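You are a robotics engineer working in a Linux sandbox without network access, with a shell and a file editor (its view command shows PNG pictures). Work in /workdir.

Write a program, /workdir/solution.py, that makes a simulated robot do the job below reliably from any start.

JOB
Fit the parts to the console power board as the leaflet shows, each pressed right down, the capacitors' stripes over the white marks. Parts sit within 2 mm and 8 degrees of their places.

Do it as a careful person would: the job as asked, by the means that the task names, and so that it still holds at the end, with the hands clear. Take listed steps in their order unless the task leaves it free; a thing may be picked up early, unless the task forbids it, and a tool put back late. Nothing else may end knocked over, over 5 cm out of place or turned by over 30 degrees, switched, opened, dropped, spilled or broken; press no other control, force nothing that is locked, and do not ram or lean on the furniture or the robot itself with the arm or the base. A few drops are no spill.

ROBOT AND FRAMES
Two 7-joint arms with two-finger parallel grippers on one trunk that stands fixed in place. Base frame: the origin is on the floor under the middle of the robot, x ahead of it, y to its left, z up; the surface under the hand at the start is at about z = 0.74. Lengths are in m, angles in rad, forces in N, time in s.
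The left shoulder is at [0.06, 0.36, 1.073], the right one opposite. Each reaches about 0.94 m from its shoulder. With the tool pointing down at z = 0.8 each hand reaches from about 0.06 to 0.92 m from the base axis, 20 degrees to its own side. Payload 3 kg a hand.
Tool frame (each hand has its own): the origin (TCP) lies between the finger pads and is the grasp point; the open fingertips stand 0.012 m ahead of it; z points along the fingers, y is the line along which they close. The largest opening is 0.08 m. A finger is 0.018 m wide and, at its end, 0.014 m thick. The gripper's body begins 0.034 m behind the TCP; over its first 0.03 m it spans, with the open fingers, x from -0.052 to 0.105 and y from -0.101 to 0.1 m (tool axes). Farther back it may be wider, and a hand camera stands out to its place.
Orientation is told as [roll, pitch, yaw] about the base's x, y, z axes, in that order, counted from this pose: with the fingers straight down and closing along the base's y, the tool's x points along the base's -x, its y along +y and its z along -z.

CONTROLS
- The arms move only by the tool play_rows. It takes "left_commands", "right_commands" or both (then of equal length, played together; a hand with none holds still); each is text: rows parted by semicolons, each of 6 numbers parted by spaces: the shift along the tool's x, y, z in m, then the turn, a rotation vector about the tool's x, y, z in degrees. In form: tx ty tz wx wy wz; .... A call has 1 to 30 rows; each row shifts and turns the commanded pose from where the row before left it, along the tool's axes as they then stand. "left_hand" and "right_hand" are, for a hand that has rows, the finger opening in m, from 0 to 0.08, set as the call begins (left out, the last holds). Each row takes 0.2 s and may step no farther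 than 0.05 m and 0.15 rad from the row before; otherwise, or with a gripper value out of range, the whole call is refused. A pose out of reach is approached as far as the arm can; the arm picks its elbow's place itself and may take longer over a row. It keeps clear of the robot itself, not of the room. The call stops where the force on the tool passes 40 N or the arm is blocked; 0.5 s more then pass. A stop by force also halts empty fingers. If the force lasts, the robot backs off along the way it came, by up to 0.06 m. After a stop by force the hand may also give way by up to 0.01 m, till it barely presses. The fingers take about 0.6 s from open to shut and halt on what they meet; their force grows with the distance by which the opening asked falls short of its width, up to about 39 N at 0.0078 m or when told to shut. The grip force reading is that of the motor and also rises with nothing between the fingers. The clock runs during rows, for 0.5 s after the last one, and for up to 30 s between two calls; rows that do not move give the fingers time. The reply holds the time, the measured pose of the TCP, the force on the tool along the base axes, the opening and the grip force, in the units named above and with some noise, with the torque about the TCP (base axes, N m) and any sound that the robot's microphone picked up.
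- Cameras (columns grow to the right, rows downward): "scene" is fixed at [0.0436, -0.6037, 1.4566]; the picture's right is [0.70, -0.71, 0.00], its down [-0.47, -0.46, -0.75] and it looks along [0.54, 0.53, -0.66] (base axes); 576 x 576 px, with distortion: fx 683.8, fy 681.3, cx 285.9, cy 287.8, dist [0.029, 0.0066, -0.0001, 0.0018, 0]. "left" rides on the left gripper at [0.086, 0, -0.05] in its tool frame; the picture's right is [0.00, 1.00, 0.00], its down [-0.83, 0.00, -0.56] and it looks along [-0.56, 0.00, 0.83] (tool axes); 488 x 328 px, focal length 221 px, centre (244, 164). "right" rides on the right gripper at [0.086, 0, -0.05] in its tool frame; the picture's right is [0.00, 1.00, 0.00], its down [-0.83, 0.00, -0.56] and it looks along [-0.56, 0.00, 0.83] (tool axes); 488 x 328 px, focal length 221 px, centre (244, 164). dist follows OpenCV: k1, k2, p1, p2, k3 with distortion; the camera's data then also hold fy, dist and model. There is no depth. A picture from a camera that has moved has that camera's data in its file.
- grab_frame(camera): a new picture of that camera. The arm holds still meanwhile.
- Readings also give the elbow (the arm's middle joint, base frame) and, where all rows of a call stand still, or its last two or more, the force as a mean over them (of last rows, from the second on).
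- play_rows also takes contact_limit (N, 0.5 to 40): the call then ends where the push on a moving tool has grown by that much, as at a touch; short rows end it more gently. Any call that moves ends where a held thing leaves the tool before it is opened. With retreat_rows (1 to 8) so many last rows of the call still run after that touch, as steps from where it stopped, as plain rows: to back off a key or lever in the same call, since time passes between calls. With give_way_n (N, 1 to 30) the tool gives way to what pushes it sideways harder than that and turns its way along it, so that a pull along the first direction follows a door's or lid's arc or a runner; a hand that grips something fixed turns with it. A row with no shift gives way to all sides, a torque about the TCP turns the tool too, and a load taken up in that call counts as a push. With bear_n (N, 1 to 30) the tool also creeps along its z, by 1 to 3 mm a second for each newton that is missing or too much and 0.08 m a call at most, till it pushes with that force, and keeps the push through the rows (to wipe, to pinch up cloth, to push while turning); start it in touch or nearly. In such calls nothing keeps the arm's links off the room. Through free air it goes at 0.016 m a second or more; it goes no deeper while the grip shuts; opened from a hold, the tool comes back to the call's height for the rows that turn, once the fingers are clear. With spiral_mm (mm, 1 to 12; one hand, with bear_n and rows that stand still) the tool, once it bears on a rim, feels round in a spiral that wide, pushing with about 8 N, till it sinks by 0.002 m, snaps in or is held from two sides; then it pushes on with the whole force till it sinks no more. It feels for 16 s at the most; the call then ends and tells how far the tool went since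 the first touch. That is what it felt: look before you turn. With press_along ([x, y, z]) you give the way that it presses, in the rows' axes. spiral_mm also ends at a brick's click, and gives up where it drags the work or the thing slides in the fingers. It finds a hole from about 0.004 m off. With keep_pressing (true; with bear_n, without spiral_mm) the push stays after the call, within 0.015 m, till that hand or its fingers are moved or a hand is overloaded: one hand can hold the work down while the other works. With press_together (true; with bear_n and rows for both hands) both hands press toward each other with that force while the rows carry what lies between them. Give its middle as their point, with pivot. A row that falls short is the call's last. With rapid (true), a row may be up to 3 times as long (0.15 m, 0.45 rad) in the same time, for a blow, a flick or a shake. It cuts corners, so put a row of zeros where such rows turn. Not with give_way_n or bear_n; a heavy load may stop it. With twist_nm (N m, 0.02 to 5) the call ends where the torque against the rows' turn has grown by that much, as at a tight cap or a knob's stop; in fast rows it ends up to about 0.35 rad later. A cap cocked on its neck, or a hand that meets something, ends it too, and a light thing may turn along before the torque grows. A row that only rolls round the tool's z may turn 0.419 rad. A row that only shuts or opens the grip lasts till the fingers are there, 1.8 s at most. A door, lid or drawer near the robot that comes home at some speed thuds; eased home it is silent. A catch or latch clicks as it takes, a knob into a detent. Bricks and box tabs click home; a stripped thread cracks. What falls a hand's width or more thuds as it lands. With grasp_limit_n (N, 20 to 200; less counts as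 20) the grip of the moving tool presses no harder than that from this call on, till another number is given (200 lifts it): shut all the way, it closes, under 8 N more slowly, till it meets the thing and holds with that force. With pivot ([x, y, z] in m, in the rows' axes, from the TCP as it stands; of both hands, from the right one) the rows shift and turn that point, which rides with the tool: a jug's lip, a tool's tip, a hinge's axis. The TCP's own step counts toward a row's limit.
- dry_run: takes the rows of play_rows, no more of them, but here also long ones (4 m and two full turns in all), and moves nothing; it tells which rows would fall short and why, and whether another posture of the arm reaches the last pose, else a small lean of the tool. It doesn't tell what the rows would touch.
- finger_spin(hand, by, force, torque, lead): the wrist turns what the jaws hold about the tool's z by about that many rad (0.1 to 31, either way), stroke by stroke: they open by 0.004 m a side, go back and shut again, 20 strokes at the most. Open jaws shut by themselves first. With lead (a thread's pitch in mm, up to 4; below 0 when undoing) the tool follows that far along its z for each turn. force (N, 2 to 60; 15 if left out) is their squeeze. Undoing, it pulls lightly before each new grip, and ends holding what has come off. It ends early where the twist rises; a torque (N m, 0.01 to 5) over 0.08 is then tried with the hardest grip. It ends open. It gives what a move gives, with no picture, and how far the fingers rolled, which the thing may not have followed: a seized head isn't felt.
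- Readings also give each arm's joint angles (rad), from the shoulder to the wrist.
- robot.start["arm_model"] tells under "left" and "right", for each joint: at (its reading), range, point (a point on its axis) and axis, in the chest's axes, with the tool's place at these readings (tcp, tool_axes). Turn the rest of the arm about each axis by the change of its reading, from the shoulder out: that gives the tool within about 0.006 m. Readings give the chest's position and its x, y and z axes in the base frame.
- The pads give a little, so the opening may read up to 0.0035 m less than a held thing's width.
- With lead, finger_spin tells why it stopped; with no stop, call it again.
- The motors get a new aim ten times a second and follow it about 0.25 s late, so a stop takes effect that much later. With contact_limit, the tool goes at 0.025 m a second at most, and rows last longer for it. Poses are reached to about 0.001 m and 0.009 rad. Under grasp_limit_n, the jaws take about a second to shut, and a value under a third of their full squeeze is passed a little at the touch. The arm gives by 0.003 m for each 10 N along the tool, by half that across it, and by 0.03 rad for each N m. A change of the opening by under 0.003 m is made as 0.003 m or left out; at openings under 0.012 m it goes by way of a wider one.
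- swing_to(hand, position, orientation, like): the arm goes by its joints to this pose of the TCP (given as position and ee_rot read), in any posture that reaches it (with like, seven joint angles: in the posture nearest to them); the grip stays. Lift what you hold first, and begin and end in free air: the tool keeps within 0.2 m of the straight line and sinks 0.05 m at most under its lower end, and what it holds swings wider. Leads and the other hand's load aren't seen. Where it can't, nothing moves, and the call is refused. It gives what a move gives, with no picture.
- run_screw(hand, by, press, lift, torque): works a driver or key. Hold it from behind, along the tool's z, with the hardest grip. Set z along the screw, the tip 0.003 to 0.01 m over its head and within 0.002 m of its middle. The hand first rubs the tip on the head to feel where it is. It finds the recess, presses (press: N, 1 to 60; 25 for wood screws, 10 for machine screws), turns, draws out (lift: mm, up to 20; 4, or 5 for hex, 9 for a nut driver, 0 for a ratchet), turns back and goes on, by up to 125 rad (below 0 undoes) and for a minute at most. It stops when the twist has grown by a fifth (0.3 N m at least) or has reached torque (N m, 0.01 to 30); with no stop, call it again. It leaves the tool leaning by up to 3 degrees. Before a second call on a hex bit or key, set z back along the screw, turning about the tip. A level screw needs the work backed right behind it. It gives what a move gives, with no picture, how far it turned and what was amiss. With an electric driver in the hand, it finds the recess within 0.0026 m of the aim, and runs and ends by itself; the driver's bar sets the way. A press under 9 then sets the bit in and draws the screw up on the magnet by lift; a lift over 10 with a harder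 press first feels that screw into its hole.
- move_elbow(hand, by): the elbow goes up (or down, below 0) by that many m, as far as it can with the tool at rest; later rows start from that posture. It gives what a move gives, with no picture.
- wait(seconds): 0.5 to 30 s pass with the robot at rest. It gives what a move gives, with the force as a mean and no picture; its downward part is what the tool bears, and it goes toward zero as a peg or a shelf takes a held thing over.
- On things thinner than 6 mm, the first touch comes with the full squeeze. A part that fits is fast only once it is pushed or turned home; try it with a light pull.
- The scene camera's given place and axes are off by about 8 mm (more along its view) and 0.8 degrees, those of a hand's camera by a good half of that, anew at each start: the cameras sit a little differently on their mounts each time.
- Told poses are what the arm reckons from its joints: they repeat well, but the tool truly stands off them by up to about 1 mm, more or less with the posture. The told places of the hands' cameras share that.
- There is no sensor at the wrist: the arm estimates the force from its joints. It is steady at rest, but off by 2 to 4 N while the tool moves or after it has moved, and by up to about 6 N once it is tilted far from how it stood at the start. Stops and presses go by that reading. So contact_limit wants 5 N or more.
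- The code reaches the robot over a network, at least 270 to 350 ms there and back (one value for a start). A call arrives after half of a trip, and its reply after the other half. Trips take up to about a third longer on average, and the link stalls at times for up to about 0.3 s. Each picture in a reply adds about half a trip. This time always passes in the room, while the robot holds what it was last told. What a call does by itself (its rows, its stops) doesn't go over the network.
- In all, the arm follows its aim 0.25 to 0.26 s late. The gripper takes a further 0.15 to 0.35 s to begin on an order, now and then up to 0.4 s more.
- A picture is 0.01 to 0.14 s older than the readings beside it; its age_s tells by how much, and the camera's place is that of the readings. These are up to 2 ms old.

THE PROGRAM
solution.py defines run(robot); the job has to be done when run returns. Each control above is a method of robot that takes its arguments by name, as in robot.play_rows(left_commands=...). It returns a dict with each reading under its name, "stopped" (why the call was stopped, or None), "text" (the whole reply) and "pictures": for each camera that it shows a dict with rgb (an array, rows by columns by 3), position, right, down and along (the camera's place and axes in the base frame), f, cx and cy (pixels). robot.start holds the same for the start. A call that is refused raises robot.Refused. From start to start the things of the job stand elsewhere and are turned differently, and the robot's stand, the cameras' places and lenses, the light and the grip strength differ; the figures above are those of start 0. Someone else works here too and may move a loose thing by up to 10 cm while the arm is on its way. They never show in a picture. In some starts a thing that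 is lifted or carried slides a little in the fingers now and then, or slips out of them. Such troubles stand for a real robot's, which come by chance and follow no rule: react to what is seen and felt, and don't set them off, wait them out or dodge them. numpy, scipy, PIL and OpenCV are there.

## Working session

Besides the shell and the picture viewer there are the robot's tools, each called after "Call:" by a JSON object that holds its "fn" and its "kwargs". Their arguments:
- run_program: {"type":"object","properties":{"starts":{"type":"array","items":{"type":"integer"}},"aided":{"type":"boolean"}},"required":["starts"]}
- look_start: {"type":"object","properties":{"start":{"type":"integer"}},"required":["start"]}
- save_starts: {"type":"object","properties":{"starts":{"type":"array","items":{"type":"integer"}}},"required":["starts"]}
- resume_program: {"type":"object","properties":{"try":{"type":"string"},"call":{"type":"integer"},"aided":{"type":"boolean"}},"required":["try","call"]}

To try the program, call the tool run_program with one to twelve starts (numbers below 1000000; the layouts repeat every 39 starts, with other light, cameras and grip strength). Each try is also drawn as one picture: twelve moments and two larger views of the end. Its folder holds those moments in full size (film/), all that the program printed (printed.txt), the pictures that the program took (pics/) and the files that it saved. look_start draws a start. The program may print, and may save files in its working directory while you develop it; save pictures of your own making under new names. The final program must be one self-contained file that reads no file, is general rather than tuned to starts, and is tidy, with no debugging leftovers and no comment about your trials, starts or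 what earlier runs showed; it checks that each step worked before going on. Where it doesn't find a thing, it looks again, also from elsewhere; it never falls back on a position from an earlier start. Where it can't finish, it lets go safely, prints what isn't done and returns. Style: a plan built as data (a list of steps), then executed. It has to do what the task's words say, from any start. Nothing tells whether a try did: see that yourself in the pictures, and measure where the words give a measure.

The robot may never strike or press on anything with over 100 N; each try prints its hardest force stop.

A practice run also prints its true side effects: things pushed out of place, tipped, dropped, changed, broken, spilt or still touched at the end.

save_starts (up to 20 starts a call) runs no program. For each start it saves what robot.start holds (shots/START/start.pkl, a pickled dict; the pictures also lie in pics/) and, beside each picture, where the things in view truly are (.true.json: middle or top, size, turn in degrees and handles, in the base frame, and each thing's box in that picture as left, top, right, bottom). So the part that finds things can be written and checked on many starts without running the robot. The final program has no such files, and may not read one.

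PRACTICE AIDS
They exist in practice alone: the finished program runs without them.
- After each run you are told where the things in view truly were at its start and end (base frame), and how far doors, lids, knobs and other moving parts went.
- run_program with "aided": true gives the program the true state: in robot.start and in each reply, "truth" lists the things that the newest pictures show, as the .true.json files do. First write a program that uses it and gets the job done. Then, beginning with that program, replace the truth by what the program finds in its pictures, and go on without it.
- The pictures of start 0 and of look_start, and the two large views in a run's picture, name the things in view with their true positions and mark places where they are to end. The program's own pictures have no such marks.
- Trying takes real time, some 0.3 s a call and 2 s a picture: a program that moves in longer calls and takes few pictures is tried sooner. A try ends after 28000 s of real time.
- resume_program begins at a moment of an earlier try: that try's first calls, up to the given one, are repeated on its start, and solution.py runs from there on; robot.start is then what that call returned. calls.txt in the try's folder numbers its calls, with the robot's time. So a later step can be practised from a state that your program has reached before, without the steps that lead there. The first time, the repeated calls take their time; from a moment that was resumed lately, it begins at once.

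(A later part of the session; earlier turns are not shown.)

View /workdir/v/a.png

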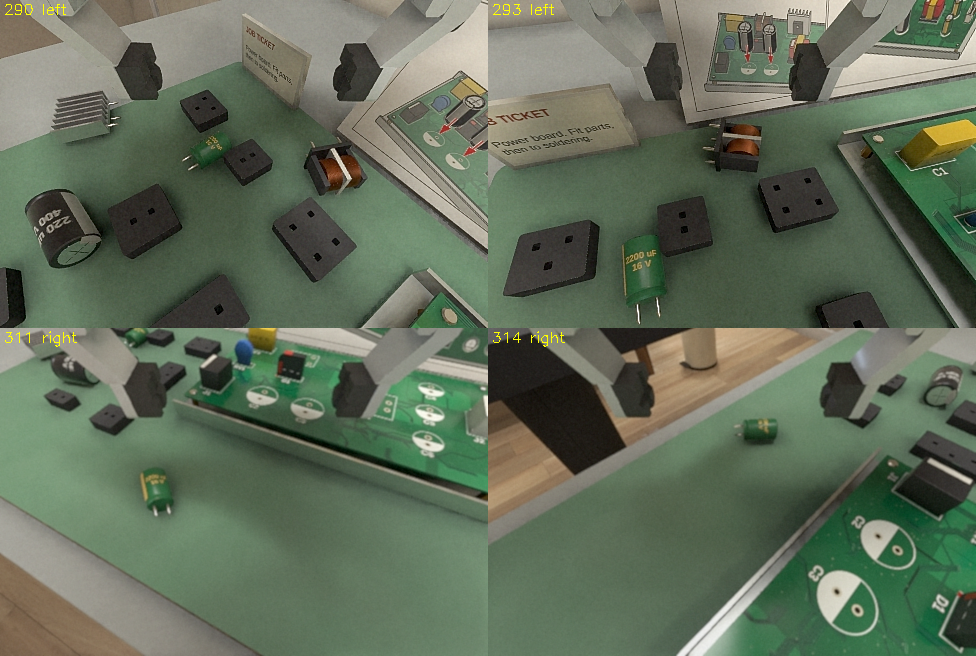

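```bash
cd /workdir && ls && wc -l src/*.py && cat build.sh && cat src/85_fitter.py
```

```text
__pycache__
bd.py
build.sh
c.py
c2.py
core.py
devlib.py
ds.py
e.sh
ed.py
gb.py
harness.py
mk
mock.py
mon.sh
mt.sh
o1.txt
o2.txt
off.py
pics
pv.py
rp.py
rt.sh
runs
shots
sk.py
solution.py
src
start0
sv.py
t1.py
t10.py
t11.py
t12.py
t13.py
t14.py
t15.py
t16.py
t17.py
t18.py
t19.py
t2.py
t20.py
t21.py
t22.py
t23.py
t24.py
t25.py
t26.py
t27.py
t3.py
t30.py
t31.py
t32.py
t33.py
t34.py
t35.py
t36.py
t37.py
t38.py
t39.py
t4.py
t40.py
t41.py
t42.py
t43.py
t44.py
t45.py
t46.py
t47.py
t48.py
t49.py
t5.py
t50.py
t51.py
t52.py
t53.py
t54.py
t55.py
t56.py
t57.py
t6.py
t7.py
t8.py
t9.py
tr.sh
truth.py
v
viewparts.py
x1.py
x2.py
x3.py
x4.py
    22 src/00_head.py
    68 src/10_geom.py
   199 src/20_models.py
   201 src/30_board.py
   233 src/40_fit.py
   153 src/50_search.py
    98 src/60_solids.py
   245 src/65_arms.py
   392 src/70_bench.py
   339 src/75_grasps.py
   195 src/80_work.py
   436 src/85_fitter.py
    29 src/99_run.py
  2610 total
#!/bin/sh
# core.py: importable offline; solution.py: with harness (dev, plus an optional experiment file) or stripped (final)
cd /workdir; cat src/*.py > core.py; printf '\n\ndef trace(*words):\n    print(*words)\n\n\ndef keep(*a, **k):\n    pass\n\n\n_state = {"cards": {}}\n' >> core.py
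if [ "$1" = final ]; then cat src/*.py | grep -v '# DBG' > solution.py; else cat src/*.py harness.py $1 > solution.py; fi
python3 -c "import core"


# ------------------------------------------------------------------------- handling the parts

TOUCH = 7.0                 # N, the least push that the arms tell from their own noise
PRESS = 25.0                # N, to push a part home
GIVE = 0.15 * MM            # by which an arm yields to each newton across its tool
PULL = 4.5 * MM             # of lift, which pulls with about 13 N on a part that does not follow
HOVER = 36 * MM             # of a part's underside over the board, before it goes down
SHADE = 0.45                # how much darker than usual a part may show under a hand
MOST_MOVES = 30             # for one footprint
MOST_MISSES = 4             # with one hold on a part
PALM_SHAPE = Shape(box(21, 101, (-140, -34), "other"))


def in_hand(arm, view):
    """A view in the frame of the tool that holds a part, with that hand hiding what it covers."""
    view = replace(view, camera=inverse(arm.tool) @ view.camera, dim=SHADE)
    fingers, window = finger_shape(arm.opening), (0, 0, *view.hidden.shape[::-1])
    labels = draw(fingers, inverse(view.camera), view.lens, window)[0]
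    jaws = np.array([0] + [material == "black" for material in fingers.materials], np.uint8)[labels]
    view.ground = GROUNDS.index("jaw") * cv2.dilate(jaws, np.ones((3, 3), np.uint8))
    if view.hand != arm.hand:
        palm = draw(PALM_SHAPE, inverse(view.camera), view.lens, window)[1]
        view.hidden = np.max([view.hidden, palm, finger_nearness(view, np.eye(4), arm.opening)], 0)
    return view


def grip_freedom(load):
    """How a part may sit between two flat pads: options for fitting it in the tool frame."""
    spin = 15 if KINDS[load.name].round else 0.5
    return {"axes": frame(load.pose[:3, 2], np.cross(Y, load.pose[:3, 2])), "spread": (4, 2, 4, 0.5, 3, spin)}


def refitted_in_hand(load, views, tilts):
    """A held part as the views show it, which may have swung between the pads by about one of these angles."""
    def swung(angle):
        return replace(load, pose=pose(rotation=turn(Y, angle)) @ load.pose)

    options = [fitted_part(swung(angle), views, **grip_freedom(swung(angle))) for angle in tilts]
    return max(options, key=lambda part: part.gain - 0.5 * angle_between(part.pose, load.pose))


def held_grasp(arm):
    return Grasp(inverse(arm.load.pose), round(arm.span + 0.8 * MM, 4), 1.0)


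class Fitter(Worker):
    """Takes the parts from the table, turns them over between the hands and presses them into the board."""

    def __init__(self, robot):
        super().__init__(robot)
        self.detours = 0            # how often a part was laid down again on the way to the present footprint
        self.surveys = 0

    def fit(self, place):
        """Work towards one footprint, move by move, until its part is home."""
        self.detours = self.setbacks = 0
        self.bench.fumbles = []
        for arm in self.arms:
            arm.mishaps = []
        for _ in range(MOST_MOVES):
            try:
                self.advance(Planner(self.bench, self.arms, place, SET_DOWN_COST * (1 + self.detours)))
            except Trouble as trouble:
                trace("TROUBLE", trouble)  # DBG
                self.setbacks += 1
                self.errand[0].mishaps.append(self.errand[1])
                for arm in self.arms:
                    arm.misses += 1
                self.recover()
            if place in self.bench.fitted:
                return
        raise Trouble(f"the {PLACES[place][0]} did not go into {place}")

    def advance(self, planner):
        """Make the move that the state of the hands calls for."""
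        arm = next((arm for arm in self.arms if arm.load), None)
        if arm is None:
            parts, litter = self.bench.candidates(planner.name), self.bench.near(self.bench.seat(planner.place)[:3, 3])
            if self.rig.missing:
                return self.search_round()
            if litter and self.setbacks % 4 < 3:
                return self.clear_away(litter[0], planner)
            return self.fetch(planner, parts) if parts else self.search_table(planner.name)
        if arm.load.name == planner.name and arm.misses < MOST_MISSES:
            if seatings(self.bench, arm, planner.place, [held_grasp(arm)], 0.3 * MM):
                return self.insert(arm, planner.place)
            taker = self.rig.other(arm)
            cost, giving, taking = best_pair([held_grasp(arm)], planner.finals[taker.hand], 1.8 * MM)
            meeting = meeting_pose(self.bench, arm, giving, taker, taking) if cost < planner.detour + 1.5 else None
            if meeting is not None:
                return self.hand_over(arm, meeting, taking, planner.finals[taker.hand])
        return self.set_down(arm, planner)

    def nearest_arm(self, point):
        return self.rig.arms["left" if point[1] > 0 else "right"]

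    def search_round(self):
        """Look for a part round the point at which it went missing."""
        bench, (name, point), self.rig.missing = self.bench, self.rig.missing, None
        point, known = np.r_[point[:2], bench.tray[2, 3]], len(bench.candidates(name))
        trace("search round", name, point * 1e3)  # DBG
        views = self.look_around(self.nearest_arm(point), point, 0, (0.22, 0.28), 3)
        keep("search", views, bench=bench, name=name, point=point)  # DBG
        centre = apply(inverse(bench.tray), point)[:2]
        bench.discover(views, centre, (0.16, 0.16))
        if len(bench.candidates(name)) <= known:
            bench.comb(name, views, centre, (0.085, 0.085))

    def search_table(self, name):
        """Map the whole table anew, each time from other sides, and comb it for a part that does not show."""
        bench, self.surveys = self.bench, self.surveys + 1
        trace("search table", name)  # DBG
        views = [view for arm in self.arms for view in self.survey(arm, (0, 40, -40)[self.surveys % 3])]
        bench.locate_leaflet(views)
        bench.locate_tray(views)
        views = [bench.backdrop(view) for view in views]
        views += self.look_around(self.nearest_arm(bench.board[:3, 3]), bench.board[:3, 3], 90 * (self.surveys % 2), (0.22, 0.28))
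        keep("survey", views, bench=bench, name=name)  # DBG
        bench.loose = []
        bench.discover(views, *TABLE_REGION)
        for region in ((apply(inverse(bench.tray), bench.board[:3, 3])[:2], BOARD_HALF + 15 * MM), TABLE_REGION):
            if not bench.candidates(name):
                bench.comb(name, views, *region)

    def fetch(self, planner, parts):
        """Have a close look at the handiest of these parts, then pick it up or make room for that."""
        (_, arm, grasp), part = min(((planner.choose(part), part) for part in parts), key=lambda option: option[0][0])
        point = part.middle
        yaw = yaw_and_lean(part.pose @ grasp.pose)[0] if grasp else 0
        views = self.look_around(arm or self.nearest_arm(point), point, yaw, (0.135, 0.18, 0.24))
        keep("review", views, before=part, bench=self.bench)  # DBG
        known = len(self.bench.candidates(planner.name))
        part = self.bench.review(views, part)
        if part is None:
            if len(self.bench.candidates(planner.name)) < known:
                self.rig.missing = planner.name, point
            raise Trouble("the part is not where it was")
        cost, arm, grasp = planner.choose(part)
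        trace("fetch", planner.place, round(cost, 1), arm and arm.hand, grasp and (grasp.pose[:3, 3] * 1e3, grasp.pose[:3, 2], round(grasp.hold, 2), grasp.opening))  # DBG
        if cost > planner.detour + 3.5:
            cost, arm, grasp = min((cost, arm, grasp), planner.snatch(part), key=lambda option: option[0])
            trace("  or", round(cost, 1), grasp and (grasp.rough, yaw_and_lean(part.pose @ grasp.pose), grasp.width, grasp.opening))  # DBG
            effort, *way = planner.push(part)
            trace("  push would cost", round(effort, 1))  # DBG
            if effort < cost:
                return self.push(part, *way)
        if grasp is not None:
            return self.pick(arm, part, grasp)
        neighbours = [other for other in self.bench.near(part.middle) if other.name != part.name]
        if neighbours and planner.detour:
            return self.clear_away(neighbours[self.setbacks % len(neighbours)], planner)
        raise Trouble(f"the {part.name} cannot be got at")

    def clear_away(self, part, planner):
        """Fetch a part that lies in the way; unless it is the one that is wanted, the next move lays it aside."""
        place = next(place for place, (kind, _) in PLACES.items() if kind == part.name)
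        trace("clear away", part.name, part.middle * 1e3)  # DBG
        self.fetch(planner if part.name == planner.name else Planner(self.bench, self.arms, place, 0.0), [part])

    def pick(self, arm, part, grasp):
        rig, bench = self.rig, self.bench
        self.go(arm, part.pose @ grasp.pose @ pose(-APPROACH * Z), grasp.opening)
        view = replace(bench.backdrop(rig.look(arm)), dim=SHADE)
        if not part.planted and bench.best_views([view], part.middle):
            fresh = fitted_part(part, [view], spread=(3, 3, 0.3, 0.5, 0.5, 5), stages=(2, 1, 1, 0, 0))
            keep("hover", [view], before=part, after=fresh)  # DBG
            trace("  hover", (fresh.middle - part.middle) * 1e3, round(angle_between(fresh.pose, part.pose), 1), round(fresh.gain), round(fresh.share, 2))  # DBG
            if fresh.share > 0.4 * part.share and np.linalg.norm(fresh.middle - part.middle) < 4 * MM:
                part.pose = fresh.pose
            elif not arm.bad_luck(arm.tool):
                raise Trouble("the part has moved")
        goal = part.pose @ grasp.pose
        try:
            self.close_in(arm, goal)
            slack = arm.force
            self.take_hold(arm, part, grasp)
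            self.draw_out(arm, slack)
        except Trouble:
            bench.fumbles.append(goal)
            self.let_go(arm, grasp.opening)
            raise
        bench.loose.remove(part)
        arm.misses += MOST_MISSES * grasp.rough
        rig.slide(arm, shifted(arm.aim, 0.055 * Z))

    def draw_out(self, arm, slack):
        """Ease a part off the table; if its pins stick in a pad, work them loose by twisting under a light pull."""
        start = shifted(arm.aim, GIVE * np.clip((arm.force - slack) * (1, 1, 0), -20, 20))
        upright = (start @ arm.load.pose)[2, 2] > 0.9
        for _ in range(12):
            goal = shifted(start, (arm.tool[2, 3] + PULL - start[2, 3]) * Z)
            self.rig.play(arm, [between(arm.aim, goal, 0.5), goal, goal])
            trace("  draw out", arm.force - slack, round((goal[2, 3] - arm.tool[2, 3]) * 1e3, 1), round((goal[2, 3] - start[2, 3]) * 1e3, 1))  # DBG
            if goal[2, 3] - arm.tool[2, 3] < 0.55 * PULL or arm.force[2] - slack[2] > -6:
                return
            if not upright:
                break
            axis = apply(goal, arm.load.middle)
            angles = ((8, 16, 16, 8, 0, -8, -16, -16, -8, 0) * 3)
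            self.rig.play(arm, [pose(axis - turn(Z, angle) @ axis, turn(Z, angle)) @ goal for angle in angles])
            arm.misses = 1
        raise Trouble("the part is stuck")

    def close_in(self, arm, goal):
        """Bring open fingers round a part, feeling for anything in their way."""
        self.rig.slide(arm, goal @ pose(-24 * MM * Z))
        self.rig.settle(arm, goal @ pose(-24 * MM * Z))
        reply = self.rig.play(arm, straight(arm.aim, goal, 0.005), contact_limit=TOUCH)
        trace("  close in", to_vector(inverse(goal) @ arm.tool)[:3] * 1e3)  # DBG
        if not reply["stopped"]:
            self.rig.settle(arm, goal)
        if distance(arm.tool, goal) > 2.5 * MM:
            raise Trouble("the fingers met something on their way")

    def take_hold(self, arm, part, grasp):
        """Shut the fingers and make sure that the part is between them."""
        self.rig.grip(arm, 0.0)
        trace("  grip", round(arm.opening * 1e3, 1), "of", grasp.width * 1e3)  # DBG
        if not (0.45 if grasp.rough else 0.6) * grasp.width - 1 * MM < arm.opening < grasp.width + 3 * MM:
            raise Trouble("the fingers did not meet the part")
        x, _, z = (inverse(arm.tool) @ part.pose @ grasp.pose)[:3, 3]
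        arm.load = replace(part, pose=pose((x, 0, z)) @ inverse(grasp.pose), planted=False)
        arm.span, arm.misses = arm.opening, int(arm.opening > grasp.width + 2 * MM)

    def let_go(self, arm, opening):
        """Open the fingers this far and draw them back."""
        arm.load = None
        self.rig.grip(arm, opening)
        self.rig.slide(arm, arm.aim @ pose(-APPROACH * Z))

    def measure(self, arm, before, views):
        """Bring what was known of a held part up to date from views in its holder's frame."""
        part = refitted_in_hand(before, views, (0, 20, -20))
        if not part.credible:
            guesses = [replace(before, pose=shifted(before.pose, 7 * MM * way)) for way in (X, -X, Z, -Z)]
            part = max([part] + [refitted_in_hand(guess, views, (0, 30, -30)) for guess in guesses], key=lambda part: part.gain)
        arm.load = best_way_round(part, views, **grip_freedom(part))
        part = arm.load  # DBG
        trace("  measure", to_vector(part.pose @ inverse(before.pose))[3:] * 57.3, (part.middle - before.middle) * 1e3, round(part.gain), round(part.share, 2))  # DBG
        keep("measure", views, before=before, after=part, tool=arm.tool, opening=arm.opening, hand=arm.hand)  # DBG

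    def hand_over(self, giver, meeting, taking, choices):
        """Pass a part to the other hand, which takes it from its top."""
        rig, taker = self.rig, self.rig.other(giver)
        trace("meet", apply(inverse(self.bench.tray), (meeting @ taking.pose)[:3, 3]) * 1e3)  # DBG
        self.go(giver, meeting @ inverse(giver.load.pose))
        ready = meeting @ taking.pose @ pose(-APPROACH * Z)
        asides = [ready @ pose((0, side * 0.045, -0.01)) for side in (1, -1)]
        room = gaps(HAND_BODY + finger_solids(OPEN), asides, giver.solids().at(giver.tool) + self.bench.obstacles(), 0.06)
        sights = [[pose(point) for point in np.linspace(apply(T, CAMERA_PLACE), meeting[:3, 3], 12)] for T in asides]
        sights = [gaps(solid(1, 1, 1), line, HAND_BODY.at(giver.tool), 0.012).min() for line in sights]
        views = []
        for stop in (asides[np.argmax(np.minimum(room, 0.02) + 0.5 * np.array(sights) + 0.1 * room)], ready):
            self.travel(taker, stop, taking.opening)
            views.append(in_hand(giver, rig.look(taker, False)))
        self.measure(giver, giver.load, views)
        part_pose = giver.tool @ giver.load.pose
        choices = [grasp for grasp in choices if angle_between(part_pose @ grasp.pose, taker.aim) < 50]
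        _, _, taking = best_pair([held_grasp(giver)], within_reach(taker, choices, part_pose), 1.2 * MM)
        if taking is None:
            raise Trouble("the part sits otherwise in the fingers than was planned")
        goal = part_pose @ taking.pose
        trace("hand over", taking.pose[:3, 3] * 1e3, taking.pose[:3, 1], round(taking.hold, 2))  # DBG
        self.travel(taker, goal @ pose(-APPROACH * Z), taking.opening)
        try:
            self.close_in(taker, goal)
            self.take_hold(taker, replace(giver.load, pose=part_pose), taking)
        except Trouble:
            self.let_go(taker, taking.opening)
            raise
        self.let_go(giver, max(giver.span + 8 * MM, NARROWEST))

    def inspect(self, arm):
        """Show a held part to the other hand's camera from two sides, and from more while it is in doubt."""
        viewer, side, before = self.rig.other(arm), arm.side, arm.load
        height = KINDS[before.name].size[2] * MM
        rotation, sight = turn(X, 52 * side) @ pointing(-75 * side), turn(X, 40 * side) @ -Z
        turns = [turn(X, -50 * side) @ pointing(yaw * side) for yaw in (-40, 40, 140, 95, -90)]
        for spot, _ in handling_spots(self.bench, before.name):
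            point = spot + 0.12 * Z
            post = pose(point - (0.105 + 0.7 * height) * sight - rotation @ CAMERA_PLACE, rotation)
            stances = [pose(point - R @ apply(before.pose, 0.3 * height * Z), R) for R in turns]
            stances = [T for T in stances if arm.strain_at(T) < 0.8 and gaps(arm.solids(), T, self.bench.obstacles())[0] > 8 * MM]
            if len(stances) > 2 and viewer.strain_at(post) < 0.8 and gaps(viewer.solids(), post, self.bench.obstacles())[0] > 8 * MM:
                break
        else:
            raise Trouble("there is no room to look at the part")
        trace("inspect", apply(inverse(self.bench.tray), point) * 1e3, len(stances))  # DBG
        self.go(arm, stances[0])
        self.travel(viewer, post, OPEN)
        views = [in_hand(arm, self.rig.look(viewer, False))]
        for stance in stances[1:]:
            if (path := self.route(arm, stance)) is not None:
                self.rig.move(arm, path)
                views.append(in_hand(arm, self.rig.look(viewer, False)))
                self.measure(arm, before, views)
                if min(arm.load.end_lead, arm.load.spin_lead) >= SURE and arm.load.credible:
                    return

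    def has_slid(self, arm, view):
        """Whether the holder's own picture shows the part elsewhere in the fingers than it is thought to be."""
        own, load = in_hand(arm, view), arm.load
        part = refitted_in_hand(load, [own], (0,))
        before, after = (own.project(apply(T, KINDS[load.name].shape.corners))[0] for T in (load.pose, part.pose))
        shift = np.linalg.norm(np.mean(after - before, 0))
        keep("slide", [own], before=load, after=part, tool=arm.tool)  # DBG
        trace("  slide", round(shift, 1), (part.middle - load.middle) * 1e3, to_vector(part.pose @ inverse(load.pose))[3:] * 57.3, round(part.share, 2))  # DBG
        return shift > 5.5 or angle_between(part.pose, load.pose) > 7 or not part.credible

    def insert(self, arm, place):
        """Set the held part on its footprint and press it home."""
        rig, bench = self.rig, self.bench
        checked = arm.misses > 0 or arm.load.spin_lead < SURE
        if checked:
            self.inspect(arm)
        ways = seatings(bench, arm, place, [held_grasp(arm)], 0.3 * MM)
        if not ways:
            raise Trouble("the part sits otherwise in the fingers than was planned")
        grasp, seat = ways[0]
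        seat, hover = inverse(bench.board) @ seat, shifted(seat @ grasp.pose, HOVER * Z)
        self.go(arm, hover)
        view = rig.look(arm, False)
        if self.has_slid(arm, view) and not checked:
            raise Trouble("the part has slid in the fingers")
        if not self.track_board(arm, view):
            self.find_board_again(arm)
            self.go(arm, shifted(bench.board @ seat @ grasp.pose, HOVER * Z))
        if not self.press_home(arm, bench.board @ seat @ grasp.pose):
            rig.slide(arm, shifted(arm.aim, HOVER * Z))
            raise Trouble("the pins did not find their holes")
        bench.fitted.append(place)
        self.let_go(arm, grasp.opening)
        view = rig.look(arm)
        self.track_board(arm, view)
        keep("seated", [view], before=Part(PLACES[place][0], bench.board @ seat), bench=bench)  # DBG
        trace("FITTED", place)  # DBG

    def press_home(self, arm, goal):
        """Lower the held part until the tool is at its goal, feeling for the holes; tell whether it went in."""
        rig = self.rig
        rig.slide(arm, shifted(goal, 26 * MM * Z))
        rig.settle(arm, shifted(goal, 26 * MM * Z))
        if not rig.play(arm, straight(arm.aim, shifted(goal, 9 * MM * Z), 0.005), contact_limit=TOUCH)["stopped"]:
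            rig.settle(arm, shifted(goal, 8.5 * MM * Z))
        trace("  above", (arm.tool[:3, 3] - goal[:3, 3]) * 1e3)  # DBG
        if arm.tool[2, 3] - goal[2, 3] > 14 * MM:
            return False
        reply = rig.play(arm, [arm.aim] * 3, bear_n=PRESS, spiral_mm=4, press_along=list(-arm.aim[2, :3]))
        trace("  pressed", (arm.tool[:3, 3] - goal[:3, 3]) * 1e3, arm.force)  # DBG
        *aside, above = arm.tool[:3, 3] - goal[:3, 3]
        if "snap" not in reply["text"] and above < 5 * MM and np.hypot(*aside) < 3.5 * MM:
            reply = rig.play(arm, [arm.aim] * 15, bear_n=PRESS + 5, press_along=list(-arm.aim[2, :3]))
            trace("  pressed again", (arm.tool[:3, 3] - goal[:3, 3]) * 1e3, arm.force)  # DBG
        deep = arm.tool[2, 3] - goal[2, 3] < 1 * MM and distance(arm.tool, goal) < 4 * MM
        return "snap" in reply["text"] or (deep and not self.has_slid(arm, rig.look(arm, False)))

    def track_board(self, arm, view):
        """Follow the board in a view that the held part may partly block; False if it is not where it was."""
        view = self.bench.backdrop(view)
        if arm.load:
            local = inverse(view.camera) @ arm.tool @ arm.load.pose
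            held = draw(KINDS[arm.load.name].shape, local, view.lens, (0, 0, *view.hidden.shape[::-1]))[1]
            view.hidden = np.maximum(view.hidden, held)
        keep("footprint", [view], bench=self.bench)  # DBG
        return self.bench.track_board(view)

    def find_board_again(self, arm):
        """Look at the board from higher up, and follow it if it has been moved."""
        bench, before = self.bench, self.bench.board
        views = [self.look_from(arm, viewpoint(before[:3, 3], 0.22, pointing(yaw, 10))) for yaw in (30, -30)]
        views = [view for view in views if view]
        if views:
            bench.locate_board(views)
            trace("board again", to_vector(inverse(before) @ bench.board) * 1e3)  # DBG
            keep("board", views, bench=bench, old=before)  # DBG
            if distance(before, bench.board) < 3 * MM and angle_between(before, bench.board) < 1.5:
                bench.board = before

    def set_down(self, arm, planner):
        """Lay the held part on a free patch of the mat, turned so that it is easy to take again."""
        bench, load = self.bench, arm.load
        body, obstacles, middle = part_solids(load.name), bench.obstacles(), KINDS[load.name].middle
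        spots = [(u, v) for v in (-0.1, -0.075, -0.03, 0.02) for u in np.arange(-0.29, 0.3, 0.029)]
        spots = [apply(bench.tray, (*spot, 0)) for spot in sorted(spots, key=lambda spot: -spot[1] + 0.3 * abs(spot[0]))]
        spots = [spot for spot in spots if gaps(solid(34, 34, (1, 60), round=True), pose(spot), obstacles)[0] > 0]
        options = []
        for spot, pitch, yaw in itertools.product(spots[:10:2], resting_pitches(load), (0, 90, -90, 45, -45, 180)):
            lying = pose(rotation=pointing(yaw, pitch)) @ load.pose
            for limit in (50, 40, 30, 20):
                held = pose(rotation=pointing(yaw, np.clip(pitch, -limit, limit)))
                goal, rest = (shifted(T, spot - (*apply(posed, middle)[:2], body.at(posed).extent(Z)[0]))
                              for T, posed in ((held, held @ load.pose), (lying, lying)))
                hand = HAND_BODY + finger_solids(min(arm.span + 16 * MM, OPEN), arm.span)
                if gaps(hand, shifted(goal, 2 * MM * Z), obstacles)[0] > 0 and gaps(HAND_BODY, goal, obstacles)[0] > 5 * MM:
                    cost = 0.05 * max(0.0, abs(pitch) - limit) + arm.strain_at(goal) + 2 * arm.bad_luck(goal)
                    options += [(cost, goal, Part(load.name, rest, share=1.0))] if np.isfinite(cost) else []
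                    break
        if not options:
            raise Trouble("there is no free place to lay the part")
        options = sorted(options, key=lambda option: option[0])[:8]
        if planner and load.name == planner.name:
            options.sort(key=lambda option: option[0] + planner.choose(option[2])[0])
        cost, goal, part = options[0]
        trace("set down", round(cost, 1), apply(inverse(bench.tray), part.middle) * 1e3, yaw_and_lean(goal))  # DBG
        self.go(arm, shifted(goal, 0.04 * Z))
        self.rig.slide(arm, shifted(goal, 0.012 * Z))
        self.rig.play(arm, straight(arm.aim, goal, 0.004) + [goal], contact_limit=TOUCH)
        bench.loose.append(part)
        self.detours += 1
        self.let_go(arm, min(arm.span + 16 * MM, OPEN))

    def push(self, part, arm, start, opening, shift):
        """Shove a part that the fingers cannot get round to a freer place."""
        trace("push", arm.hand, shift * 1e3, yaw_and_lean(start), opening)  # DBG
        self.go(arm, start @ pose(-APPROACH * Z), opening)
        try:
            self.close_in(arm, start)
            goal = shifted(start, shift * (1 + 4 * MM / np.linalg.norm(shift)))
            self.rig.play(arm, straight(arm.aim, goal, 0.004), contact_limit=TOUCH + 3)
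            part.pose = shifted(part.pose, shift + arm.tool[:3, 3] - goal[:3, 3])
            self.rig.slide(arm, between(arm.aim, start, 0.1))
        finally:
            self.rig.slide(arm, arm.aim @ pose(-APPROACH * Z))

    def stand_clear(self):
        """Lay down whatever a hand still holds, and take both hands away."""
        for arm in self.arms:
            for _ in range(3):
                with suppress(Trouble):
                    if arm.load:
                        self.set_down(arm, None)
                self.recover()
        for arm in sorted(self.arms, key=lambda arm: -arm.tool[2, 3]):
            self.park(arm)
```

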